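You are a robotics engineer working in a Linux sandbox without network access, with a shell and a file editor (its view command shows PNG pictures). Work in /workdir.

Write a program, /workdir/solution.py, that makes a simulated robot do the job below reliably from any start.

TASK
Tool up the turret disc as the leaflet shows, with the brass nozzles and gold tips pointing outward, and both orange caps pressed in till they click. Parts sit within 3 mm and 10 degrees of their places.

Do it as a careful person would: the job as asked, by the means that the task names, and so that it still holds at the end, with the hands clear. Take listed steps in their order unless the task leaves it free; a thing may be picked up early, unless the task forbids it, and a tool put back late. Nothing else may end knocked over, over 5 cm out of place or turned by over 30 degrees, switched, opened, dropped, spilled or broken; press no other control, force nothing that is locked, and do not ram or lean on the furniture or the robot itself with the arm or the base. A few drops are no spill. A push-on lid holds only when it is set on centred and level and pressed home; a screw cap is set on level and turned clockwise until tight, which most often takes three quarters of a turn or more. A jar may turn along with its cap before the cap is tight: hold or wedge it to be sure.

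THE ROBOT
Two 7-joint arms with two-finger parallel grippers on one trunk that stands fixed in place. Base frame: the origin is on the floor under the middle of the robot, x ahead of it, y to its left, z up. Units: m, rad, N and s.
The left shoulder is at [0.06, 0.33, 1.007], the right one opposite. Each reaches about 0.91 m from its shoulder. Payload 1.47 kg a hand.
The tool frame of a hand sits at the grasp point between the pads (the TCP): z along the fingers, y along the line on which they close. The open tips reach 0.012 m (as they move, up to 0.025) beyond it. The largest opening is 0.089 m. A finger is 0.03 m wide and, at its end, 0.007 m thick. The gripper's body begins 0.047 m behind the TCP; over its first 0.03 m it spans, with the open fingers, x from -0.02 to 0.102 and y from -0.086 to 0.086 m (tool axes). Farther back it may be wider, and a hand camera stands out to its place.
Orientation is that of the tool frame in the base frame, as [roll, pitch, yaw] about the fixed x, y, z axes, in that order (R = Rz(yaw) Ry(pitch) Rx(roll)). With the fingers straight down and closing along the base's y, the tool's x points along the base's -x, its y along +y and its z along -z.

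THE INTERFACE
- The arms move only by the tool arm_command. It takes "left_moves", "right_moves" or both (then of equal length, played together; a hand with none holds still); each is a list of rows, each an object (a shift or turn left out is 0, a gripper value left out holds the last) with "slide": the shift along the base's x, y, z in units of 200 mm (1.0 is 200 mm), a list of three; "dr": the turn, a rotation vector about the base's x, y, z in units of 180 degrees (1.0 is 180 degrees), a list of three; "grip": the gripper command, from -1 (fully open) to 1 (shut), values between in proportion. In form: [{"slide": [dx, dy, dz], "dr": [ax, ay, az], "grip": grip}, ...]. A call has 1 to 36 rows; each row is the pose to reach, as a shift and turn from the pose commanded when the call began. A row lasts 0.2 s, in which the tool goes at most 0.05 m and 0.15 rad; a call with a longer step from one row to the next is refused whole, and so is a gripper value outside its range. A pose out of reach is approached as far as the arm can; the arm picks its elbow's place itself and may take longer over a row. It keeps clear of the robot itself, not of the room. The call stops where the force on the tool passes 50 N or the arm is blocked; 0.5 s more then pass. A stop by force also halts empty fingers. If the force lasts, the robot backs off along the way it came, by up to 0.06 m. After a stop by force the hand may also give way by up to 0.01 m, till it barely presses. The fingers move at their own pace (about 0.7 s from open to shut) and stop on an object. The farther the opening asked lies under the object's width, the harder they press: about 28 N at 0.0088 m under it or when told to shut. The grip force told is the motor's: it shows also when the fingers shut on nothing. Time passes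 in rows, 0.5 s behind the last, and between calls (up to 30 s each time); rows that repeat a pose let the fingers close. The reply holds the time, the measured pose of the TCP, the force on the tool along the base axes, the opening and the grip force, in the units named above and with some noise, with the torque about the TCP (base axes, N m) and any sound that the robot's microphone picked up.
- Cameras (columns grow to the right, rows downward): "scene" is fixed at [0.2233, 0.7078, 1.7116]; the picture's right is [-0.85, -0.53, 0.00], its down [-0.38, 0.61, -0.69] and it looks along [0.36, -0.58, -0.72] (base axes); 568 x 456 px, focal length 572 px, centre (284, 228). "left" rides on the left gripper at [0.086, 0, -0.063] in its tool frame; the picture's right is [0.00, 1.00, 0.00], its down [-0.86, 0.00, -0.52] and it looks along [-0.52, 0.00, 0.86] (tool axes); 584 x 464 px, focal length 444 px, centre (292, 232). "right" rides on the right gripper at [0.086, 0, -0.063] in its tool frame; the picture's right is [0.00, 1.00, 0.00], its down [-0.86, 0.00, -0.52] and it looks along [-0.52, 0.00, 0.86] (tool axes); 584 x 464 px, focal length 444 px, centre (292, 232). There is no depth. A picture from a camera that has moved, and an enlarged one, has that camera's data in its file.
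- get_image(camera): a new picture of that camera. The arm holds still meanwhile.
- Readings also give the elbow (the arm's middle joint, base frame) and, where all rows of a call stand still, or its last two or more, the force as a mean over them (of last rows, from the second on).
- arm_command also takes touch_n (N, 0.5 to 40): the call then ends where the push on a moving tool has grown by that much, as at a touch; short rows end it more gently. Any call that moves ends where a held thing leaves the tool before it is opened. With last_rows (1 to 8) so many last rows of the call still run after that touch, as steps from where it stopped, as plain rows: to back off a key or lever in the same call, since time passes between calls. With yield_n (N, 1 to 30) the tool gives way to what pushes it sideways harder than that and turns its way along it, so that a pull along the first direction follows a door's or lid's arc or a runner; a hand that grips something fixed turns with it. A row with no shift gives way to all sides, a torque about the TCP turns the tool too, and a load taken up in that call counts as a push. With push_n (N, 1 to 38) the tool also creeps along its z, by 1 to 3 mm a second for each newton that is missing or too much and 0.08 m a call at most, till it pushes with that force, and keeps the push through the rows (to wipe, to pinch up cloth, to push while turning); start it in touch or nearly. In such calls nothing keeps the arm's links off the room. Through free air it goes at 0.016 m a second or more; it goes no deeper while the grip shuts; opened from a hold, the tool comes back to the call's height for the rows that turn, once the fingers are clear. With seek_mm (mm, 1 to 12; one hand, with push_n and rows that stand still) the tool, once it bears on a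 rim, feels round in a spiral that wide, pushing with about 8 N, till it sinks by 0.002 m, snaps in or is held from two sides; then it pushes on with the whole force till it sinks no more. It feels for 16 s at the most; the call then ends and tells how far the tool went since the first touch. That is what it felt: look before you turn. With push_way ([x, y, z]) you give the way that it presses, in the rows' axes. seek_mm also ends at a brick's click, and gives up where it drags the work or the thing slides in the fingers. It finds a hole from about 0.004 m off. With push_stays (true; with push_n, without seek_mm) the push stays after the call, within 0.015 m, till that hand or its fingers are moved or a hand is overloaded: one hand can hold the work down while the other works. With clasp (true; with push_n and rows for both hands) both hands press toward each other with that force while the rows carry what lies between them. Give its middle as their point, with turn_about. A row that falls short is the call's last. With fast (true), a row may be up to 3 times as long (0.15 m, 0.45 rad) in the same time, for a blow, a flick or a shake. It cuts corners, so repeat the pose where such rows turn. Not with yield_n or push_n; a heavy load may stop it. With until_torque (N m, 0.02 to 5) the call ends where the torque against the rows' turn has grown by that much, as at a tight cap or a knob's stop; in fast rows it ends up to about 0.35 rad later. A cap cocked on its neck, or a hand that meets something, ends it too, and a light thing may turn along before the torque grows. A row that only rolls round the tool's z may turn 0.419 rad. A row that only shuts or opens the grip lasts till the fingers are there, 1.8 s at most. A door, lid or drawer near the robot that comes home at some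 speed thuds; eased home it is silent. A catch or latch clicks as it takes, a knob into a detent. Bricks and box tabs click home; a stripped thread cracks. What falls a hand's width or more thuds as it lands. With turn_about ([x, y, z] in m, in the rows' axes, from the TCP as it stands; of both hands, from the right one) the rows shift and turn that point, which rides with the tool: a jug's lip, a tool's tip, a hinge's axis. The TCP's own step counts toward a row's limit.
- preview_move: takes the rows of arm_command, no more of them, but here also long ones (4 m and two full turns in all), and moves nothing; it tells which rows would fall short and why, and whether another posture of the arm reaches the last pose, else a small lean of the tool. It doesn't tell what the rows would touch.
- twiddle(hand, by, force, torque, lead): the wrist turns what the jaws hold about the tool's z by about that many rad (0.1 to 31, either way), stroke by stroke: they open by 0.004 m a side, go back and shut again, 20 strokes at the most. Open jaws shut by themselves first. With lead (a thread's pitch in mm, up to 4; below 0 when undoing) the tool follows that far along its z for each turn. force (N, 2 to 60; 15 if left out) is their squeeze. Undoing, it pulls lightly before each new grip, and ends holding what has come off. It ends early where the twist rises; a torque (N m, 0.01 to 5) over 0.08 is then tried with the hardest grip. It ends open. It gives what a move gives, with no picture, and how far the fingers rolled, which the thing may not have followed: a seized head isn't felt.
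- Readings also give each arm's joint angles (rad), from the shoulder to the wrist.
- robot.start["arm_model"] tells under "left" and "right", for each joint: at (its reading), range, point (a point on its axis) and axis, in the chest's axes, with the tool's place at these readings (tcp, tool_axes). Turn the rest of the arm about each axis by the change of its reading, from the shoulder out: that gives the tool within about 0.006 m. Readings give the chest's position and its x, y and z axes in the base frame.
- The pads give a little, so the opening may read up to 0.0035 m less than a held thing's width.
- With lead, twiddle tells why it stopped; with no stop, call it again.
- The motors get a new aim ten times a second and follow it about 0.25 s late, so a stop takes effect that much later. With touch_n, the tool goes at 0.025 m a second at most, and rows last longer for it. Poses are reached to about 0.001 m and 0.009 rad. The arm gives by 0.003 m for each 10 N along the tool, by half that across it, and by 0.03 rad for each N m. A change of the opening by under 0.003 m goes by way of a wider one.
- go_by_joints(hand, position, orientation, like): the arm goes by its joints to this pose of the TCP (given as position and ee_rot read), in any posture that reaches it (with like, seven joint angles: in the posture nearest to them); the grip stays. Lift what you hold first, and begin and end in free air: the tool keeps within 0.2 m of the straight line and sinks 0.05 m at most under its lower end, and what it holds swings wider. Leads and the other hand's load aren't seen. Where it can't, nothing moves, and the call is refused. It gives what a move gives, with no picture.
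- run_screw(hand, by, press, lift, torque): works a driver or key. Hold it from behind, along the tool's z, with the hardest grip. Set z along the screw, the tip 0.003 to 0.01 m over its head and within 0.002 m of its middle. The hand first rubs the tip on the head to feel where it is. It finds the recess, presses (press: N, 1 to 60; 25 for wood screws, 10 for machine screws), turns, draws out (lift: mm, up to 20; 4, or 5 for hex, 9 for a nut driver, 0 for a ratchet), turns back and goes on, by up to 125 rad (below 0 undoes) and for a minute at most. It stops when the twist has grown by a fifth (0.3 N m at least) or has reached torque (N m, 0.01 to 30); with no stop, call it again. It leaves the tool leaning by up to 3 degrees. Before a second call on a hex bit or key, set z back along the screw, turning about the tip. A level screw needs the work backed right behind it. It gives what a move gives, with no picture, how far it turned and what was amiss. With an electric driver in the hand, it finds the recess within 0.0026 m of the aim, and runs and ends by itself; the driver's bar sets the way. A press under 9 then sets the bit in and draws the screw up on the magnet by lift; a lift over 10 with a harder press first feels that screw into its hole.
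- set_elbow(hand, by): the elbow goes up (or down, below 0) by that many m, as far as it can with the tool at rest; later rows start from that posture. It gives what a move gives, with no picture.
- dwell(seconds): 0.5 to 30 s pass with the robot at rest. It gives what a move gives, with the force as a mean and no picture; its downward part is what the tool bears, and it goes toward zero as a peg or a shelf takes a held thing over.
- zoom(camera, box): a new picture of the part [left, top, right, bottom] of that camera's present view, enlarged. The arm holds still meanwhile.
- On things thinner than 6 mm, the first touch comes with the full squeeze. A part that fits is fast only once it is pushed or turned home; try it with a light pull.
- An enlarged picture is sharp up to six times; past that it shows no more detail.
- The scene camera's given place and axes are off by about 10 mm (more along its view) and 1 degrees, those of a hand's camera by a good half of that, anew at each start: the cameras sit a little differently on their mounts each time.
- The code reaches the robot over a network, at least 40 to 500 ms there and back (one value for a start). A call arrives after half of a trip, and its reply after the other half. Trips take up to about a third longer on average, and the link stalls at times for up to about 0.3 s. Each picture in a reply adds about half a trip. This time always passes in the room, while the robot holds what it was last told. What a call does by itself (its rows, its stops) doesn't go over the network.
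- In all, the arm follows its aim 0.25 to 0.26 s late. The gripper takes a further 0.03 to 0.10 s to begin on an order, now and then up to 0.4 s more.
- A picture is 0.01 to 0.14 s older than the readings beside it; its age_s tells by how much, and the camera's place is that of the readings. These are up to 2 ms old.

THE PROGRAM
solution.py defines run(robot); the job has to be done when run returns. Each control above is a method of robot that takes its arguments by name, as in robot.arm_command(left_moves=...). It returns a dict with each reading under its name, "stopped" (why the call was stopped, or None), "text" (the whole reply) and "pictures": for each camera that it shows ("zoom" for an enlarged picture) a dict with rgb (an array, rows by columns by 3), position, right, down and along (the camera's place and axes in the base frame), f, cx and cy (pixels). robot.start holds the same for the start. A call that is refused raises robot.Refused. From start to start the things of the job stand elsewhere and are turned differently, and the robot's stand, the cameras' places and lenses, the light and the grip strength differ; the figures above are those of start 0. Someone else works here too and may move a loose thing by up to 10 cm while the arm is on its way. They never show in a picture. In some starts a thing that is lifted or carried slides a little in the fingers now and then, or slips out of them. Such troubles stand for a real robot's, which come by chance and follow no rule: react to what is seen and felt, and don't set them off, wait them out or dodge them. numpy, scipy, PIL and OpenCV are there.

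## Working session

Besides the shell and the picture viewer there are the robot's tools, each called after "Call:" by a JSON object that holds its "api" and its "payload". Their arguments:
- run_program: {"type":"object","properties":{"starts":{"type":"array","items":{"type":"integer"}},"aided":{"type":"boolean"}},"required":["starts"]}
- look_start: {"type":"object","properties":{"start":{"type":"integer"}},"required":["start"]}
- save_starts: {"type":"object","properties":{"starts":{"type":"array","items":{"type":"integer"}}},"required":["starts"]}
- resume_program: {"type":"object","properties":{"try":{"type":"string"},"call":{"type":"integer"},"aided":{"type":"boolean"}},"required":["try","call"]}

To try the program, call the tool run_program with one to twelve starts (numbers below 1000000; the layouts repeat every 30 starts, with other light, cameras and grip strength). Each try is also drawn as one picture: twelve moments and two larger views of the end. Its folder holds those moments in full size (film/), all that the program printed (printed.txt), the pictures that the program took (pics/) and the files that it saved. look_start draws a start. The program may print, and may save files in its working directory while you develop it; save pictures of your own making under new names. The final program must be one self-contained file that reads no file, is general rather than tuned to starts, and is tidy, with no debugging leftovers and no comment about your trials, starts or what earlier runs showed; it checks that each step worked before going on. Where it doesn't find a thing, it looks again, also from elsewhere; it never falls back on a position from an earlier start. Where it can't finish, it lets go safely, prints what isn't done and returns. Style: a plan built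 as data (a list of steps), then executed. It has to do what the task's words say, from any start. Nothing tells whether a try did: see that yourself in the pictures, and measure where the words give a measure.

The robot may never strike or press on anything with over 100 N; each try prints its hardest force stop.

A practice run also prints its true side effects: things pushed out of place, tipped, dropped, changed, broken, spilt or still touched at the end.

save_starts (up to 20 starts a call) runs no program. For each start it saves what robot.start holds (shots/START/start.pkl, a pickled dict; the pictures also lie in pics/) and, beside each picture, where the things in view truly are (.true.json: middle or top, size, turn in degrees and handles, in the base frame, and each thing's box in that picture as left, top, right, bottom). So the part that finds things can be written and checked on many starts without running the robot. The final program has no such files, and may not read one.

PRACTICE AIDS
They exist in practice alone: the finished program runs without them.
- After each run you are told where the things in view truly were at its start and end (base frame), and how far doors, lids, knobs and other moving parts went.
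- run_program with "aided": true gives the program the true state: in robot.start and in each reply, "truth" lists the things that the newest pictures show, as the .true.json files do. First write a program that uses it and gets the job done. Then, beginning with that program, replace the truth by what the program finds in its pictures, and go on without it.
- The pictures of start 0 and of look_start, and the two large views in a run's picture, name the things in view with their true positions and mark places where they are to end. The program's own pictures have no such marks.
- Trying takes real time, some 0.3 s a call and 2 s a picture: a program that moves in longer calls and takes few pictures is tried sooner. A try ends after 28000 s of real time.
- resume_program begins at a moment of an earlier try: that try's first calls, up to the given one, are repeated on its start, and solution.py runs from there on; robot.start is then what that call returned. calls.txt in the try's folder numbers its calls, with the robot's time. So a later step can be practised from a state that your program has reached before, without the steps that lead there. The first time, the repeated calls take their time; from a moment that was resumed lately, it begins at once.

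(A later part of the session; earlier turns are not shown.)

```bash
cd /workdir; cat src/c_arm.py src/d_plan.py
```

```text
# ------------------------------------------------------------------ moving

FULL_STRETCH = 0.640            # from the shoulder to the wrist's bend, a little short of the limit
FULL_ROLL = np.radians(176)


class Retry(Exception):
    """What was just tried has failed."""


class GiveUp(Exception):
    """The job can't go on."""


class Stance(Pose):
    """A pose of the hand: fingers down and camera toward an unwrapped heading, then swung about a level axis."""

    def __init__(self, p, heading, swing):
        super().__init__(p, turn(swing) @ hand_axes(heading, 0))
        self.heading, self.swing = heading, np.array(swing, float)

    def __add__(self, shift):
        return Stance(self.p + shift, self.heading, self.swing)

    def at_height(self, z):
        return self + UP * (z - self.p[2])

    def drawn_back(self, length):
        return self + -length * self.R[:, 2]

    def toward(self, goal, share):
        return Stance(*(a + share * (b - a) for a, b in ((self.p, goal.p), (self.heading, goal.heading), (self.swing, goal.swing))))


def leaning(p, heading, lean):
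    """The stance whose fingers close level and lean toward the camera's side."""
    return Stance(p, heading, lean * np.array([np.sin(heading), -np.cos(heading), 0]))


def between(start, goal, step=0.03, eased=True):
    """The stances of a straight move, one for each row."""
    angle = np.hypot(goal.heading - start.heading, np.linalg.norm(goal.swing - start.swing))
    rows = max(np.linalg.norm(goal.p - start.p) / step, angle / 0.09)
    shares = np.linspace(0, 1, int(rows) + (3 if eased else 2))[1:]
    return [start.toward(goal, s * s * (3 - 2 * s) if eased else s) for s in shares]


class Arm:
    """One arm: its latest readings, the stance that it is told to hold and its camera."""

    def __init__(self, robot, side):
        self.robot, self.side, self.sign = robot, side, 1 if side == "left" else -1
        start = robot.start
        self.shoulder = np.array(start["chest position"]) + np.array([0.06, 0.33 * self.sign, 0]) @ np.array(start["chest axes"])
        self.heard_click = False
        self.read(start)
        self.camera = Camera(self.pose.inverse() @ reported_pose(start["pictures"][side]))
        self.rest = leaning(self.shoulder + [0.44, 0.05 * self.sign, 0.045], 0.0, np.radians(20))
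        self.stance = self.aim = self.stance_of(self.pose)
        self.moves_since_contact = 0

    def read(self, reply):
        axes = Rotation.from_euler("xyz", reply[f"{self.side}_ee_rot"]).as_matrix()
        self.pose = Pose(reply[f"{self.side}_position"], axes)
        self.gap, self.stopped = reply[f"{self.side}_finger_gap"], reply["stopped"] or ""
        self.heard_click |= "snap" in str(reply.get("heard"))

    def facing(self, p, swing, heading):
        """The stance whose fingers are swung toward the other arm."""
        return Stance(p, heading, [-self.sign * swing, 0, 0])

    def bearing(self, point):
        return np.arctan2(*(point - self.shoulder)[1::-1])

    def stretch(self, pose):
        fingers = pose.R[:, 2]
        home = self.shoulder - (pose.p - 0.247 * fingers)
        return np.linalg.norm(home - 0.076 * unit(home - fingers * (home @ fingers)))

    def roll(self, stance):
        return stance.heading - self.bearing(stance.p - 0.247 * stance.R[:, 2])

    def stance_of(self, pose):
        """The pose as a stance, with its heading on the side that the wrist can roll to."""
        fingers = pose.R[:, 2]
        swing = unit(np.cross(-UP, fingers)) * np.arccos(np.clip(-fingers[2], -1, 1))
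        ahead = self.bearing(pose.p - 0.247 * fingers)
        return Stance(pose.p, ahead + wrap(Pose(R=turn(-swing) @ pose.R).yaw - ahead), swing)

    def within_reach(self, stance):
        """The stance, drawn toward the shoulder as far as the arm's length asks."""
        while self.stretch(stance) > FULL_STRETCH and np.linalg.norm((stance.p - self.shoulder)[:2]) > 0.3:
            stance = stance + 2 * MM * unit((self.shoulder - stance.p) * [1, 1, 0])
        return stance

    def viewpoint(self, target, heading, lean, distance):
        """The stance from which the camera looks at the target."""
        camera = Pose(R=hand_axes(heading, lean)) @ self.camera.on_hand
        return self.within_reach(leaning(target - distance * camera.R[:, 2] - camera.p, heading, lean))

    def take_rest_posture(self):
        orientation = Rotation.from_matrix(self.rest.R).as_euler("xyz")
        self.read(self.robot.go_by_joints(hand=self.side, position=self.rest.p.tolist(), orientation=orientation.tolist(),
                                          like=[0, -0.2, 0, 1.9, 0, 1.0, 0]))
        self.stance = self.aim = self.rest
        self.moves_since_contact = 8

    def command(self, stances, opening=None, **options):
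        """One call of rows. Rows count from the pose last commanded, so that is kept track of as `aim`."""
        rows = [{"slide": ((s.p - self.aim.p) / 0.2).tolist(), "dr": (rotvec(s.R @ self.aim.R.T) / np.pi).tolist()} for s in stances]
        if opening is not None:
            rows[0]["grip"] = float(np.clip(1 - 2 * opening / WIDEST, -1, 1))
        self.read(self.robot.arm_command(**{f"{self.side}_moves": rows}, **options))
        self.stance = self.aim = stances[-1]
        off, twist = self.pose.p - self.aim.p, rotvec(self.pose.R @ self.aim.R.T)
        if self.stopped or "push_n" in options or np.linalg.norm(off) > 0.016 or np.linalg.norm(twist) > 0.08:
            self.stance = self.aim = self.stance_of(self.pose)
            self.moves_since_contact = 0
        return self.stance is stances[-1]

    def follow(self, stances, opening=None):
        """Runs through the stances in free air."""
        stances = stances + stances[-1:]
        for first in range(0, len(stances), 24):
            if not self.command(stances[first:first + 24], opening):
                raise Retry(f"the {self.side} arm did not get there ({self.stopped or 'out of reach'})")
        self.moves_since_contact += 1
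        off, twist = self.pose.p - self.aim.p, rotvec(self.pose.R @ self.aim.R.T)
        share = 1 if np.linalg.norm(off) > 3.5 * MM else 1 / (1 + min(self.moves_since_contact, 8))
        self.aim = Pose(self.aim.p + share * off, turn(share * np.clip(twist, -0.01, 0.01)) @ self.aim.R)

    def move(self, goal, step=0.02):
        self.follow([self.within_reach(stance) for stance in between(self.stance, goal, step)], None)

    def feel(self, goal, way, newtons, step=4 * MM):
        """Goes this way to the goal, or till the push on the hand has grown by so much."""
        start, settled = goal + way * ((self.stance.p - goal.p) @ way), self.moves_since_contact
        self.command([self.within_reach(stance) for stance in between(start, goal, step, eased=False)], touch_n=newtons)
        if "as much as was asked" in self.stopped:
            self.stance = self.aim = goal + way * ((self.pose.p - goal.p) @ way)
            self.moves_since_contact = settled

    def open_to(self, opening):
        self.command([self.stance] * 2, opening)

    def look(self):
        return View(self.robot.get_image(camera=self.side)["pictures"][self.side], self.camera, self.gap)


# ------------------------------------------------------------------ planning

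@dataclass(frozen=True)
class Step:
    kind: Kind
    station: int

    def __str__(self):
        return f"{self.kind.name} at station {self.station}"


def make_plan():
    return [Step(KINDS[name], station) for stage in LEAFLET_STAGES
            for station, names in STATION_LIST.items() for name in names if KINDS[name].stage == stage]


OPENINGS = {0.022: 0.0, 0.012: 0.3, 0.006: 0.8}     # over a part's width to take it, and what each costs
OPEN_TO_LEAVE = 0.012
HOVER = 0.022                                       # of a part's foot over the rim of its hole
PAD = 0.015                                         # half a pad's width
STEEL = 77e3                                        # N in a cubic metre
FIRM_TORQUE = 0.1                                   # N m that the pads can be trusted with
STEEPEST = np.radians(42)                           # of the fingers against the plumb line, near the table


@dataclass(frozen=True, eq=False)
class Grip:
    """The hand's pose in a part's frame, the width between the pads and how poor a grip it is."""
    pose: Pose
    width: float
    cost: float
    lean: float


def span(kind, low, high, heading):
    """The width of this stretch of a part along the line on which the hand closes, and where its middle is."""
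    points = np.vstack([solid.points for solid in kind.shape.solids])
    across = points[(points[:, 2] >= low * MM) & (points[:, 2] <= high * MM)] @ [-np.sin(heading), np.cos(heading), 0]
    return np.ptp(across), (across.max() + across.min()) / 2


@cache
def seating_grips(kind):
    """The grips from above, which leave the foot free to go into its hole."""
    grips = []
    for low, back, headings in kind.pinches:
        for heading, lean in product(headings, np.radians([10, 15, 20, 25])):
            width, aside = span(kind, low, np.inf, heading)
            pose = upright([0, 0, 0], heading) @ Pose([-back * MM, aside, low * MM], hand_axes(0, lean)) @ Pose([PAD, 0, -finger_length(width)])
            grips.append(Grip(pose, width, 20 * (lean - np.radians(15)) ** 2, lean))
    return grips


@cache
def spare_grips(kind):
    """The grips from any side. Those that leave no room for the other hand's seating grip cost more."""
    grips, free_from = [], min(low for low, _, _ in kind.pinches) * MM
    for low, high, headings in kind.zones:
        spans = [span(kind, low, high, heading) for heading in headings]
        width, aside = spans[0]
        axis = np.outer(np.arange(low, high) + 0.5, UP) * MM
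        skin = upright([0, 0, 0], headings[0]).inward(kind.shape.skin)
        wider = skin[np.abs(skin[:, 1] - aside) > width / 2 + MM]
        heights = np.arange(low - 12, high + 13, 3 if high - low < 40 else 8) * MM
        for lean, past, height in product(np.radians(range(-165, 181, 15)), (0.0028, 0.0045, 0.0065, 0.010, 0.015), heights):
            tips = Pose([np.copysign(1, lean) * (past - PAD * abs(np.cos(lean))), 0, height], hand_axes(0, lean))
            on_pad, off_pad = (np.minimum(PAD - np.abs(x), -z) for x, _, z in (tips.inward(axis).T, tips.inward(wider).T))
            purchase, margin = np.clip(on_pad, 0, 5 * MM).sum() / MM, -off_pad.max(initial=-1)
            if purchase > 12 and margin > MM:
                blocks = tips.outward([[x, 0, z] for x in (-PAD, PAD) for z in (0, -0.025)])[:, 2].max() > free_from - 3 * MM
                cost = 1.5 * ramp(purchase, 80, 10) + 0.6 * ramp(margin, 3 * MM, MM) + 1.5 * blocks
                hand = tips @ Pose([0, 0, -finger_length(width)])
                grips += [Grip(upright([0, 0, 0], heading) @ (hand + [0, across, 0]), size, cost, lean)
                          for heading, (size, across) in zip(headings, spans)]
    return grips


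def cheapest(options, extra):
    """Of (cost, option) pairs the one that is cheapest with its `extra` cost, which is worked out only where it can matter."""
    least, best = np.inf, None
    for cost, option in sorted(options, key=lambda pair: pair[0]):
        if cost >= least:
            break
        total = cost + extra(option, least - cost)
        if total < least:
            least, best = total, option
    return least, best


def strain(arm, stance, rise=0.0):
    """What it costs the arm to work in this stance and to rise from it; infinite where it can't."""
    stretch, roll = max(arm.stretch(stance), arm.stretch(stance + UP * rise)), abs(arm.roll(stance))
    return np.inf if stretch > FULL_STRETCH or roll > FULL_ROLL else ramp(stretch, 0.58, FULL_STRETCH) + 3 * (roll / np.pi) ** 2


def crowding(pose, gap, things):
    """What it costs to have the hand so near these things; infinite where it would more than graze one."""
    room = gaps(hand_shape(round(gap, 3)), pose, things)
    return np.inf if room.min() < -MM else np.sum(ramp(room, 0.012, 0) ** 2 + 4 * ramp(room, MM, -MM))


def tried_before(stance, failed):
    return 2 * sum(np.linalg.norm(stance.p - old.p) < 0.02 and np.linalg.norm(stance.R - old.R) < 0.4 for old in failed)


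def sag(part, hand):
    """What it costs to hold the part so that its weight tries to swivel it between the pads."""
    shape = part.kind.shape
    lever = part.pose.R @ (shape.centre - part.pose.inward(hand.outward(PINCH)) * UP)
    return (STEEL * shape.volume * (np.cross(lever, UP) @ hand.R[:, 1]) / FIRM_TORQUE) ** 2


def steepness(pose):
    return np.arccos(np.clip(-pose.R[2, 2], -1, 1))


def seating(arm, held, width, place, things):
    """The cost and the stance of the best way to have the part, so held, at its place."""
    hands = [place.pose @ upright([0, 0, 0], yaw) @ held.inverse() for yaw in ([0] if place.kind.keyed else ALL_ROUND)]
    stances = [arm.stance_of(hand) for hand in hands if steepness(hand) < STEEPEST]
    return cheapest([(strain(arm, stance, place.kind.seated[1] + 0.008), stance) for stance in stances],
                    lambda stance, _: crowding(stance, width + OPEN_TO_LEAVE, things))


@dataclass(eq=False)
class Errand:
    """One way for an arm to take a part from among the things `around`."""
    arm: Arm
    part: Thing
    grip: Grip
    around: list
    spare: float = None         # how much wider than the part the fingers come

    @cached_property
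    def stance(self):
        return self.arm.stance_of(self.part.pose @ self.grip.pose)


def best_errand(options, place, things, failed):
    """The least awkward of (cost, errand) pairs, or None. With a place, the part has to be seated there by the same grip."""
    seatings = {}

    def extra(errand, budget):
        arm, part, grip, stance = errand.arm, errand.part, errand.grip, errand.stance
        cost = strain(arm, stance, part.kind.racked[1] + 0.008) + sag(part, stance) + tried_before(stance, failed)
        if place and cost < budget:
            key = arm, grip if part.kind.keyed else grip.lean
            if key not in seatings:
                seatings[key] = seating(arm, grip.pose.inverse(), grip.width, place, things)[0]
            cost += seatings[key]
        if cost >= budget or np.isinf(crowding(stance, grip.width, errand.around)) or \
                gaps(hand_shape(round(grip.width + 6 * MM, 3)), stance, [part]).min() < 0.5 * MM:
            return np.inf
        crowded, errand.spare = cheapest([(price, spare) for spare, price in OPENINGS.items()],
                                         lambda spare, _: crowding(stance, grip.width + spare, errand.around))
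        return cost + crowded

    return cheapest(options, extra)[1]


def pick_ups(arms, part, grips, things):
    """The errands that take the part where it is."""
    around = [thing for thing in things if thing is not part]
    fingers = np.array([grip.pose.R[:, 2] for grip in grips]) @ part.pose.R.T
    leans = np.arccos(np.clip(-fingers[:, 2], -1, 1))
    return [(grip.cost + ramp(lean, np.radians(15), STEEPEST) ** 2, Errand(arm, part, grip, around))
            for grip, lean in zip(grips, leans) if lean < STEEPEST for arm in arms]


def hand_overs(giver, load, taker, grips, meeting):
    """The errands that take the part out of the giver's hand; the two hands lean toward each other alike."""
    hands = [Kind("hand", hand_shape(round(giver.gap + more, 3))) for more in (0, OPEN_TO_LEAVE)]
    options = []
    for grip in grips:
        taking = load.pose.R @ grip.pose.R[:, 2]
        swing = np.arccos(np.clip(taking[2], -1, 1)) / 2
        if np.radians(35) < swing < np.radians(85):
            down, over = unit(UP + taking), unit(taking - UP) * giver.sign
            for pitch in np.radians([0, -20, 20, -40, 40]):
                hand = Pose(meeting, turn([0, pitch, 0]) @ np.array([np.cross(down, over), over, -down]))
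                askew, heading = abs(hand.R[0, 2]), abs(giver.stance_of(hand).heading)
                if askew < 0.2 and heading < np.radians(135):
                    part = Thing(load.kind, hand @ load.pose)
                    cost = grip.cost + (swing - np.radians(52)) ** 2 / 0.3 + (heading / np.pi) ** 2 + 2 * askew + 4 * sag(part, hand)
                    options.append((cost, Errand(taker, part, grip, [Thing(kind, hand) for kind in hands])))
    return options


STROKE = 0.016                  # of the fingertips over a part, which rolls half as far


def best_nudge(arms, part, things, failed):
    """The arm, the stance and the way in which shut fingertips, set on the part, draw it into the open."""
    around, skin, options = [thing for thing in things if thing is not part], part.skin, []
    bearing = np.arctan2(*part.pose.R[1::-1, 2])
    for arm, quarter in product(arms, range(4)):
        way = turn(UP * (bearing + quarter * np.pi / 2))[:, 0]
        moved = part.pose + way * STROKE
        beyond = np.linalg.norm((part.middle + way * STROKE - arm.shoulder)[:2]) - 0.62
        gain = 2 * np.sum(ramp(gaps(part.kind.shape, moved, around), 0.03, -0.005)) + 100 * max(beyond - 0.1, 0) + 10 * abs(beyond)
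        outward = arm.bearing(part.middle)
        for along, heading, lean in product((0, -0.3, 0.3), range(4), np.radians([0, 10, 20, 30])):
            point = part.pose.outward(part.kind.shape.middle * [1, 1, 1 + along])
            point[2] = skin[np.linalg.norm((skin - point)[:, :2], axis=1) < 0.012, 2].max(initial=point[2])
            stance = arm.stance_of(Stance(point, bearing + heading * np.pi / 2, leaning(point, outward, lean).swing))
            corners = np.array([[x, y, finger_length(0)] for x in (-PAD, PAD) for y in (-0.007, 0.007)]) @ stance.R.T
            stance = stance + -(corners[np.argsort(corners @ way)[:2]].mean(axis=0) + 4 * MM * way)
            cost = gain + (quarter % 2 == 0) + abs(along) + lean + strain(arm, stance, 0.03) + tried_before(stance, failed)
            options.append((cost, (arm, stance, way)))
    return cheapest(options, lambda nudge, _: sum(crowding(nudge[1] + nudge[2] * gone, 0.0, around) for gone in (0, 1.5 * STROKE)) / 4)[1]
```

```bash
cd /workdir; cat src/e_job.py src/f_run.py
```

```text
# ------------------------------------------------------------------ the work

DISC_VIEWS = ((0, 31, 0.30), (0, 44, 0.27), (-80, 12, 0.27), (0, 8, 0.26), (80, 12, 0.27))     # heading, lean, distance
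WIDE_VIEWS = ((80, 2, 0.33), (0, 12, 0.33), (0, 40, 0.35), (-80, 2, 0.33))
CLOSE_VIEWS = ((-100, 2, 0.25), (-30, 25, 0.25), (30, 5, 0.24), (100, 5, 0.25))
HELD_VIEWS = ((40, -60), (40, 60), (75, 0))                                                    # swing, heading


@dataclass
class Hold:
    """The part in a hand: `load` has its pose in the tool frame, which holds good while `known`."""
    arm: Arm
    load: Thing
    gap: float
    known: bool
    doubts: int = 0


class Job:
    def __init__(self, robot):
        self.robot = robot
        self.arms = [Arm(robot, "left"), Arm(robot, "right")]
        self.disc = None
        self.fixtures = {}
        self.loose = []
        self.taken = []             # the parts as they stood before they were taken
        self.mounted = {}
        self.hold = None
        self.last_seen = None       # where the part in work was before it went missing
        self.hemmed_in = False      # whether something unseen kept the fingers from it
        self.failed = []            # the stances in which taking a part has failed

    @property
    def things(self):
        return [self.disc, *self.fixtures.values(), *self.loose, *self.mounted.values()]

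    @property
    def table(self):
        return self.disc.pose.p[2] - DISC_HEIGHT

    @property
    def meeting(self):
        """Where the hands meet: between the shoulders, clear of everything on the table."""
        return (self.arms[0].shoulder + self.arms[1].shoulder) * [0.5, 0.5, 0] + [0.56, 0, self.table + 0.32]

    def other(self, arm):
        return self.arms[arm is self.arms[0]]

    def place_of(self, step):
        foot, hidden = step.kind.seated
        pose = self.disc.pose @ upright([0, 0, foot], station_angle(step.station)) @ Pose([BORE_CIRCLE, 0, 0])
        return Thing(step.kind, pose, pose.p[2] + hidden)

    # -- getting about

    def room(self, arm, stance, opening):
        """The least room that the hand and its load have, over the disc's level and from the things."""
        if not self.disc:
            return np.inf
        bodies = [(hand_shape(round(max(arm.gap, opening or 0), 3)), stance)]
        if self.hold and self.hold.arm is arm:
            bodies.append((self.hold.load.kind.shape, stance @ self.hold.load.pose))
        over_disc = min(pose.outward(shape.skin)[:, 2].min() for shape, pose in bodies) - self.disc.pose.p[2]
        return min(over_disc, *(gaps(shape, pose, self.things, 0.05).min() for shape, pose in bodies))

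    def go_round(self, arm, goal, opening=None):
        """Up, across as low as is safe, and down."""
        start, clearance = arm.stance, 0.045 if self.hold and not self.hold.known else 0.016
        for height in max(start.p[2], goal.p[2]) + np.arange(0, 0.25, 0.01):
            first, last = (arm.within_reach(stance.at_height(height)) for stance in (start, goal))
            across = [arm.within_reach(stance) for stance in between(first, last)]
            if all(self.room(arm, stance, opening) > clearance for stance in across):
                break
        up, down = ([arm.within_reach(s) for s in between(a, b, 0.02)] if abs(a.p[2] - b.p[2]) > MM else []
                    for a, b in ((start, start.at_height(height)), (goal.at_height(height), goal)))
        arm.follow(up + across + down, opening)

    def rest(self, arm):
        if np.linalg.norm(arm.stance.p - arm.rest.p) > 0.01:
            self.go_round(arm, arm.rest)
            arm.take_rest_posture()

    def travel(self, arm, goal, opening=None):
        self.rest(self.other(arm))
        self.go_round(arm, goal, opening)

    def look_round(self, target, viewpoints, arm=None):
        arm = arm or min(self.arms, key=lambda arm: np.linalg.norm(arm.shoulder - target))
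        views = []
        for heading, lean, distance in viewpoints:
            stance = arm.viewpoint(target, arm.bearing(target) + np.radians(heading) * arm.sign, np.radians(lean), distance)
            while self.room(arm, stance, WIDEST) < 0.03:
                stance = arm.within_reach(stance + UP * 0.01)
            self.travel(arm, stance, WIDEST)
            views.append(arm.look())
        return views

    # -- finding things

    def find_the_disc(self):
        left = self.arms[0]
        for ahead, aside in ((0.58, 0), (0.58, 0.25), (0.72, 0.1), (0.45, 0.1), (0.58, -0.15)):
            centre = np.array([left.shoulder[0] + ahead, aside, left.shoulder[2] - 0.25])
            disc = find_disc([self.look_round(centre + [0, y, 0], [(0, 31, 0.42)], left)[0] for y in (0, 0.09, -0.09)], centre)
            if disc and disc.score > SURE:
                self.disc = disc
                return
        raise GiveUp("the disc was not found")

    def calibrate(self):
        views = []
        for arm in self.arms:
            views += self.look_round(self.disc.pose.p, DISC_VIEWS, arm)
            self.disc = calibrated(self.disc, views)
        if self.disc.score < 1.25 * SURE:
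            raise Retry("the cameras' pictures of the disc don't agree")
        self.fixtures[TABLE] = Thing(TABLE, upright(self.disc.pose.p - UP * DISC_HEIGHT))
        self.note_slab(BASE_PLATE, views[:len(DISC_VIEWS)], self.disc.pose.p, [self.disc])

    def note_slab(self, kind, views, centre, others):
        found = find_slab(kind, views, centre, self.table, others)
        note("slab", found)
        if found.score > (1.4 if kind in self.fixtures else 0.75) * SURE:
            self.fixtures[kind] = found

    def note_racked(self, views, centre):
        """Renews what is known of the racks in these views and of the parts in them."""
        found = find_racked(views, centre, self.table, [self.disc, *self.mounted.values()], self.loose + self.taken[-1:])
        self.loose = found + [thing for thing in self.loose if all(np.linalg.norm(thing.middle - new.middle) > 0.025 for new in found)
                              and not all(view.shows(thing.middle[None], ())[0] for view in views)]
        for thing in sorted(self.loose, key=lambda thing: thing.score):
            if self.missing(thing.kind) < 0:
                self.loose.remove(thing)
        for rack, stages in RACKS.items():
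            members = [thing.pose.p for thing in self.loose if thing.kind.stage in stages]
            if any(thing.kind.stage in stages for thing in found):
                self.note_slab(rack, views, (np.min(members, axis=0) + np.max(members, axis=0)) / 2, found)

    def missing(self, kind):
        """How many parts of this kind are not accounted for."""
        listed = sum(names.count(kind.name) for names in STATION_LIST.values())
        return listed - sum(thing.kind is kind for thing in self.things)

    def find_the_parts(self):
        for ahead, aside in ((0.03, -0.32), (0.03, 0.32), (0.12, 0.25), (0.12, -0.25), (0, -0.5), (0, 0.5)):
            if any(self.missing(kind) > 0 for kind in KINDS.values()):
                centre = self.disc.pose.p + [ahead, aside, 0.04 - DISC_HEIGHT]
                self.note_racked(self.look_round(centre, WIDE_VIEWS), centre)

    def survey(self):
        self.disc = None
        for arm in self.arms:
            arm.camera.mount = np.zeros(6)
            arm.take_rest_posture()
        self.find_the_disc()
        self.calibrate()
        self.find_the_parts()
        return True

    def places_to_search(self):
        """Points all over the table, beginning where the part was last seen."""
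        middle = self.disc.pose.p + [0, 0, 0.04 - DISC_HEIGHT]
        x, y, _ = middle if self.last_seen is None else self.last_seen
        near = np.array([max(x, middle[0] - 0.04), y, middle[2]])
        others = [middle + [ahead, aside, 0] for ahead in (-0.04, 0.15) for aside in np.arange(-0.6, 0.61, 0.2)]
        distances = [np.linalg.norm(centre - near) for centre in others]
        return [near] + [others[i] for i in np.argsort(distances) if distances[i] > 0.04]

    def search(self, kind):
        """Looks for a missing part, and gives it if it is astray."""
        for count, centre in enumerate(self.places_to_search()):
            views = self.look_round(centre, WIDE_VIEWS)
            if count == 0:
                self.note_racked(views, centre)
                if self.missing(kind) <= 0:
                    return None
            part = find_stray(kind, views, centre, self.table, self.things)
            note("stray", centre, part)
            if part and part.score > 0.7 * SURE:
                part = find_stray(kind, self.look_round(part.middle, CLOSE_VIEWS), part.middle, self.table, self.things, part)
                note("stray close", part)
                if part.score > 0.9 * SURE:
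                    return part
        raise GiveUp(f"the {kind.name} was not found")

    def sits(self, place, views):
        """Whether these views, or else closer ones, show the part at its place."""
        others = [thing for thing in self.things if thing is not place]
        for closer in (False, True):
            views = self.look_round(place.middle, CLOSE_VIEWS) if closer else views
            freedoms = ([X, Y, Z] if len(views) > 1 else views[0].sideways(place)) + [YAW] * place.kind.keyed
            seen = fitted(place, views, freedoms, others)
            note("seated", seen, place)
            if seen.score > 0.75 * SURE and at_place(seen, place) and right_way_up(seen, views, others):
                return True
        return False

    def inspect(self):
        """Shows the held part to the other hand's camera and so learns how it sits in the fingers."""
        hold = self.hold
        arm, other = hold.arm, self.other(hold.arm)

        def cost(stance):
            part = Thing(hold.load.kind, stance @ hold.load.pose)
            return arm.sign * part.pose.R[1, 2] + 0.2 * abs(stance.heading) + 2 * sag(part, stance)

        stance = min((arm.facing(self.meeting, np.radians(50), heading) for heading in np.radians([0, -45, 45, -90, 90])), key=cost)
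        self.travel(arm, stance)
        views = []
        for swing, heading in np.radians(HELD_VIEWS):
            self.go_round(other, other.facing((stance @ hold.load.pose).outward(hold.load.kind.shape.middle), swing, heading).drawn_back(0.17), WIDEST)
            views.append(other.look())
        views.append(arm.look())
        hand = views[-1].hand
        part = find_held(Thing(hold.load.kind, hand @ hold.load.pose), hand, arm.gap, views)
        note("held", part, Thing(hold.load.kind, hand @ hold.load.pose))
        if not part or part.score < 0.7 * SURE:
            raise Retry("it can't be made out in the fingers")
        hold.load.pose, hold.gap, hold.known = hand.inverse() @ part.pose, arm.gap, True

    # -- handling

    def close_on(self, errand):
        """Makes sure that the part is where the errand has it, and grips it. Gives the hold."""
        arm, part, grip, stance = errand.arm, errand.part, errand.grip, errand.stance
        standoff = 0.15 if self.hold else 0.075
        self.failed.append(stance)
        self.go_round(arm, arm.within_reach(stance.drawn_back(standoff)), grip.width + errand.spare)
        views = [arm.look()] + ([self.hold.arm.look()] if self.hold else [])
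        seen = fitted(part, views, views[0].sideways(part), errand.around, reaches=(10, 6, 3, 2))
        note("hover", seen, part)
        if seen.score < SURE / 2 or np.linalg.norm(seen.pose.p - part.pose.p) > 4 * MM:
            raise Retry("it is no longer where it was seen")
        arm.move(stance.drawn_back(0.03))
        arm.feel(stance, stance.R[:, 2], 8)
        short = np.linalg.norm(arm.stance.p - stance.p)
        if short < 3 * MM:
            if arm.stopped:
                arm.move(arm.stance.drawn_back(0.5 * MM))
            arm.open_to(0)
        if short >= 3 * MM or abs(arm.gap - grip.width) > 4 * MM:
            self.hemmed_in = short >= 3 * MM and not self.hold
            note("short", short * 1e3, arm.gap)
            self.let_go(arm, grip.width + errand.spare, standoff)
            raise Retry("the fingers did not close on it")
        self.failed.pop()
        held = grip.pose.inverse() + arm.pose.inward(stance.p) * [1, 0, 1]
        return Hold(arm, Thing(part.kind, held), arm.gap, known=part.in_hole)

    def let_go(self, arm, opening, length=0.06):
        arm.open_to(opening)
        arm.move(arm.stance.drawn_back(length))

    def pick_up(self, step):
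        """Takes a part for the step, a stray one first, and draws it out of its hole."""
        parts = [part for part in self.loose if part.kind is step.kind]
        strays = [part for part in parts if not part.in_hole]
        errand = self.choose(step, lambda grips: [option for part in strays or parts for option in pick_ups(self.arms, part, grips, self.things)])
        if strays and (self.hemmed_in or not errand):
            return self.nudge(strays[0])
        if not errand:
            raise GiveUp(f"no {step.kind.name} is within reach")
        arm, part = errand.arm, errand.part
        for each in (self.other(arm), arm):
            self.rest(each)
        try:
            self.hold = self.close_on(errand)
        finally:
            self.lose_sight_of(part)
        arm.heard_click = False
        axis = part.pose.R[:, 2]
        arm.move(arm.stance + (step.kind.racked[1] + 0.008) * (axis * np.sign(axis[2]) if abs(axis[2]) > 0.8 else UP), step=0.012)

    def choose(self, step, options):
        """The best errand by a grip that can seat the part, or else by any grip."""
        errand = (best_errand(options(seating_grips(step.kind)), self.place_of(step), self.things, self.failed)
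                  or best_errand(options(spare_grips(step.kind)), None, self.things, self.failed))
        note("errand", step, errand)
        return errand

    def lose_sight_of(self, part):
        self.loose.remove(part)
        self.taken.append(part)
        self.last_seen = part.middle

    def nudge(self, part):
        """Draws a part that can't be gripped into the open, in two strokes."""
        nudge = best_nudge(self.arms, part, self.things, self.failed)
        if not nudge:
            raise GiveUp(f"the {part.kind.name} lies where it can't be gripped")
        arm, stance, way = nudge
        note("nudge", arm.side, stance.p, way)
        self.failed.append(stance)
        self.hemmed_in = False
        try:
            self.travel(arm, arm.within_reach(stance + UP * 0.03), 0.0)
            for start in (stance, stance + way * STROKE / 2):
                arm.move(start + UP * 0.012)
                arm.feel(start + UP * -0.005, -UP, 3, step=2 * MM)
                arm.command(between(arm.stance, arm.stance + way * STROKE, 2 * MM, eased=False), push_n=4, push_way=[0, 0, -1])
                arm.move(arm.stance + UP * 0.012, step=4 * MM)
        finally:
            self.lose_sight_of(part)

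    def hand_over(self, step):
        """Passes the part to the other hand, by a grip that can seat it if there is one."""
        hold = self.hold
        giver, taker = hold.arm, self.other(hold.arm)
        errand = self.choose(step, lambda grips: hand_overs(giver, hold.load, taker, grips, self.meeting))
        if not errand:
            hold.doubts += 1
            raise Retry("the other hand can't take it over")
        self.rest(taker)
        self.go_round(giver, giver.stance_of(errand.part.pose @ hold.load.pose.inverse()))
        self.hold = self.close_on(errand)
        self.hold.known = False
        self.let_go(giver, giver.gap + OPEN_TO_LEAVE, 0.16)

    def seat(self, step, home):
        """Lowers the part into its hole by touch, lets go and checks that it sits there."""
        hold, place = self.hold, self.place_of(step)
        arm, depth = hold.arm, step.kind.seated[1]
        if abs(arm.roll(home)) > np.radians(140):
            self.rest(arm)
        self.travel(arm, home + UP * (depth + HOVER))
        arm.feel(home + UP * -0.006, -UP, 8)
        note("down", arm.pose.p - home.p)
        if arm.gap > hold.gap / 2 and arm.pose.p[2] - home.p[2] > (4 if step.kind.stage == "cap" else 1.5) * MM:
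            arm.command([arm.stance] * 2, push_n=12, seek_mm=4 + 2 * hold.doubts, push_way=[0, 0, -1])
            note("seek", arm.pose.p - home.p)
        entered = arm.gap > hold.gap / 2 and arm.pose.p[2] - home.p[2] < depth / 2
        if step.kind.stage == "cap":
            for newtons in (16, 22, 28):
                if entered and not arm.heard_click:
                    arm.feel(arm.stance + UP * -0.011, -UP, newtons, step=2 * MM)
            entered = entered and arm.heard_click
        if not entered:
            raise Retry("it did not go in")
        self.hold, self.last_seen = None, place.middle
        self.let_go(arm, hold.gap + OPEN_TO_LEAVE, 0.07)
        if not self.sits(place, [arm.look()]):
            raise Retry("it does not sit at its place")
        self.mounted[step] = place

    def put_aside(self):
        """Lays the held part down where the table is free."""
        hold = self.hold
        arm, options = hold.arm, []
        for ahead, aside, heading in product((-0.04, 0.0, 0.04), np.arange(0, 0.54, 0.015), np.radians([0, -90, 90])):
            stance = leaning(self.disc.pose.p + [ahead, aside * arm.sign, 0], heading, np.radians(10))
            lowest = min((stance @ hold.load.pose).outward(hold.load.kind.shape.skin)[:, 2].min(), stance.outward(hand_shape(0.0).skin)[:, 2].min())
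            stance = stance + UP * (self.table - lowest)
            options.append((min(strain(arm, stance, 0.1), 50), stance))
        raised = [thing for thing in self.things if thing.kind is not TABLE]
        _, stance = cheapest(options, lambda s, _: min(crowding(s, arm.gap + OPEN_TO_LEAVE, raised), 20)
                             + 20 * ramp(gaps(hold.load.kind.shape, s @ hold.load.pose, raised).min(), 0.02, 0))
        self.travel(arm, stance + UP * 0.06)
        arm.feel(stance + UP * -0.03, -UP, 5)
        self.hold, self.last_seen = None, arm.pose.p
        self.let_go(arm, arm.gap + OPEN_TO_LEAVE)

    # -- one step

    def advance(self, step):
        """Does the next thing that the step needs, and tells whether the step is done."""
        hold, place = self.hold, self.place_of(step)
        if not hold and self.missing(step.kind) > 0:
            part = self.search(step.kind)
            if part and at_place(part, place) and (step.kind.stage != "cap" or any(arm.heard_click for arm in self.arms)):
                self.mounted[step] = place
            elif part:
                self.loose.append(part)
        elif not hold:
            self.pick_up(step)
        elif hold.doubts > 2:
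            self.put_aside()
        elif not hold.known:
            self.inspect()
        elif home := seating(hold.arm, hold.load.pose, hold.gap, place, self.things)[1]:
            self.seat(step, home)
        else:
            self.hand_over(step)
        return step in self.mounted

    def take_stock(self):
        """After a mishap: lets things come to rest and feels whether the part is still in the hand."""
        reply = self.robot.dwell(seconds=2)
        for arm in self.arms:
            arm.read(reply)
        if self.hold and self.hold.arm.gap < 5 * MM:
            self.hold, self.last_seen = None, self.hold.arm.pose.p
        elif self.hold:
            self.hold.known, self.hold.doubts = False, self.hold.doubts + 1

    def keep_at(self, title, action, times):
        """Repeats the action till it tells that it is done."""
        for _ in range(times):
            try:
                if action():
                    return
            except (Retry, self.robot.Refused) as trouble:
                print(f"{title}: {trouble}")
                self.take_stock()
        raise GiveUp(f"{title} did not succeed")

    def carry_out(self, step):
        self.failed = []
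        for arm in self.arms:
            arm.heard_click = False
        self.keep_at(step, lambda: self.advance(step), 60)

    # -- the end

    def check(self):
        """Looks the disc over, and strikes out what no longer sits at its place."""
        views = self.look_round(self.disc.pose.p + UP * 0.03, WIDE_VIEWS)
        self.mounted = {step: place for step, place in self.mounted.items() if self.sits(place, views)}
        return True

    def withdraw(self):
        """Lays down what is still held and takes both hands away."""
        if self.hold:
            self.put_aside()
        for arm in self.arms:
            self.rest(arm)
        return True


def run(robot):
    job, plan = Job(robot), make_plan()
    try:
        job.keep_at("finding the things", job.survey, 3)
        for step in plan:
            job.carry_out(step)
        job.keep_at("the last check", job.check, 3)
    except GiveUp as reason:
        print(f"Stopped: {reason}.")
    finally:
        with suppress(GiveUp):
            job.keep_at("taking the hands away", job.withdraw, 3)
    left = [str(step) for step in plan if step not in job.mounted]
    print(f"Not done: {', '.join(left)}." if left else "The disc is tooled up.")
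```

```bash
cd /workdir; cat dev/final.py; cat dev/build.sh; cat dev/e16.py; cat dev/e15.py; for s in 66 72; do echo "== $s"; cat runs/027_start$s/printed.txt | head -20; wc -l runs/027_start$s/log.txt; done
```

```text
import glob,re
s=''.join(open(f).read() for f in sorted(glob.glob('/workdir/src/[a-z]_*.py')))
s=re.sub(r'(?m)^ *note\(.*\n','',s)
open('/workdir/solution.py','w').write(s); compile(s,'s','exec'); print(len(s.split('\n')),'lines')
#!/bin/bash
cd /workdir; cat src/[a-z]_*.py dev/harness.py dev/$1.py > solution.py; echo "$2" >> solution.py; python -m pyflakes solution.py 2>/dev/null | head; python -c "import ast;ast.parse(open('solution.py').read())"
LIMIT=8
_run=run
def run(robot):
    global SPY
    robot=SPY=_Spy(robot); sf=open('states.pkl','wb'); adv=Job.advance; nr=Job.note_racked; count=[0]
    def adv2(job,step):
        h=job.hold; robot.tag=step.kind.name.replace(' ','_')+str(step.station)
        if not count[0]: count[0]=1; _pk.dump({a.side:(a.camera.on_hand.p,a.camera.on_hand.R,a.camera.mount) for a in job.arms},open('cams.pkl','wb'))
        _pk.dump(dict(step=str(step),call=robot.calls,pic=robot.n,things=[(x.kind.name,x.pose.p,x.pose.R,x.floor) for x in job.things],hold=h and (h.arm.side,h.load.pose.p,h.load.pose.R,h.gap,h.known)),sf); sf.flush()
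        try: return adv(job,step)
        except (Retry,GiveUp,robot.Refused) as e:
            note('EXC',type(e).__name__,e); count[0]+=1
            if count[0]>LIMIT: raise GiveUp('dev limit')
            raise
    def nr2(job,views,centre):
        nr(job,views,centre)
        for t in job.loose: note('loose',t)
    Job.advance=adv2; Job.note_racked=nr2
    _run(robot)
DROP=0.45; CENTRES=5; ONLY=None
def run(robot):
    global SPY
    import time
    robot=SPY=_Spy(robot); job=Job(robot); plan=make_plan()
    rng=np.random.default_rng(int(abs(robot.start['left_position'][0])*1e4+robot.start['pictures']['scene']['f']*100)+SEED)
    job.survey()
    note('disc',job.disc); _pk.dump({a.side:(a.camera.on_hand.p,a.camera.on_hand.R,a.camera.mount) for a in job.arms},open('cams.pkl','wb'))
    note('missing',[k.name for k in KINDS.values() if job.missing(k)])
    todo=set(); seat=job.seat; adv=job.advance; sf=open('states.pkl','wb'); pts=job.places_to_search; gr=job.go_round; armed=[]
    def gr2(arm,goal,opening=None):
        if armed and job.hold and job.hold.arm is arm: robot.drop_rows=int(rng.integers(1,17)); note('FORCED',armed.pop())
        try: gr(arm,goal,opening)
        finally: robot.drop_rows=None
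    def seat2(step,home):
        if step in todo: todo.remove(step); armed.append(step)
        seat(step,home)
    def adv2(step):
        h=job.hold
        _pk.dump(dict(step=str(step),call=robot.calls,pic=robot.n,things=[(x.kind.name,x.pose.p,x.pose.R,x.floor) for x in job.things],hold=h and (h.arm.side,h.load.pose.p,h.load.pose.R,h.gap,h.known)),sf); sf.flush()
        try: return adv(step)
        except (Retry,GiveUp,robot.Refused) as e: note('EXC',type(e).__name__,e); raise
    job.seat=seat2; job.advance=adv2; job.go_round=gr2; job.places_to_search=lambda:pts()[:CENTRES]; bad=set(); t0=time.time()
    for step in plan:
        if step.station in bad: continue
        robot.tag=step.kind.name.replace(' ','_')+str(step.station); note('STEP',step,'%.0f'%(time.time()-t0))
        if rng.random()<DROP: todo.add(step)
        try: job.carry_out(step)
        except GiveUp as e:
            print('GIVEUP',step,e); bad.add(step.station)
            if job.hold: job.put_aside()
            if job.missing(step.kind)>0 or any(not t.in_hole for t in job.loose): job.fixtures[step]=Thing(step.kind,upright([2,len(bad),0]))
            job.loose=[t for t in job.loose if t.in_hole]
    robot.tag='end'; note('STEP','check'); n=len(job.mounted); job.check(); print('mounted',n,'checked',len(job.mounted)); job.withdraw()
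== 66
The disc is tooled up.
577 runs/027_start66/log.txt
== 72
round holder at station 6: the left arm did not get there (stopped in row 6 (left hand): the held thing left the tool; the commanded pose is now the measured one)
yellow sleeve at station 4: the right arm did not get there (stopped in row 10 (right hand): the held thing left the tool; the commanded pose is now the measured one)
yellow sleeve at station 4: it does not sit at its place
The disc is tooled up.
583 runs/027_start72/log.txt
```

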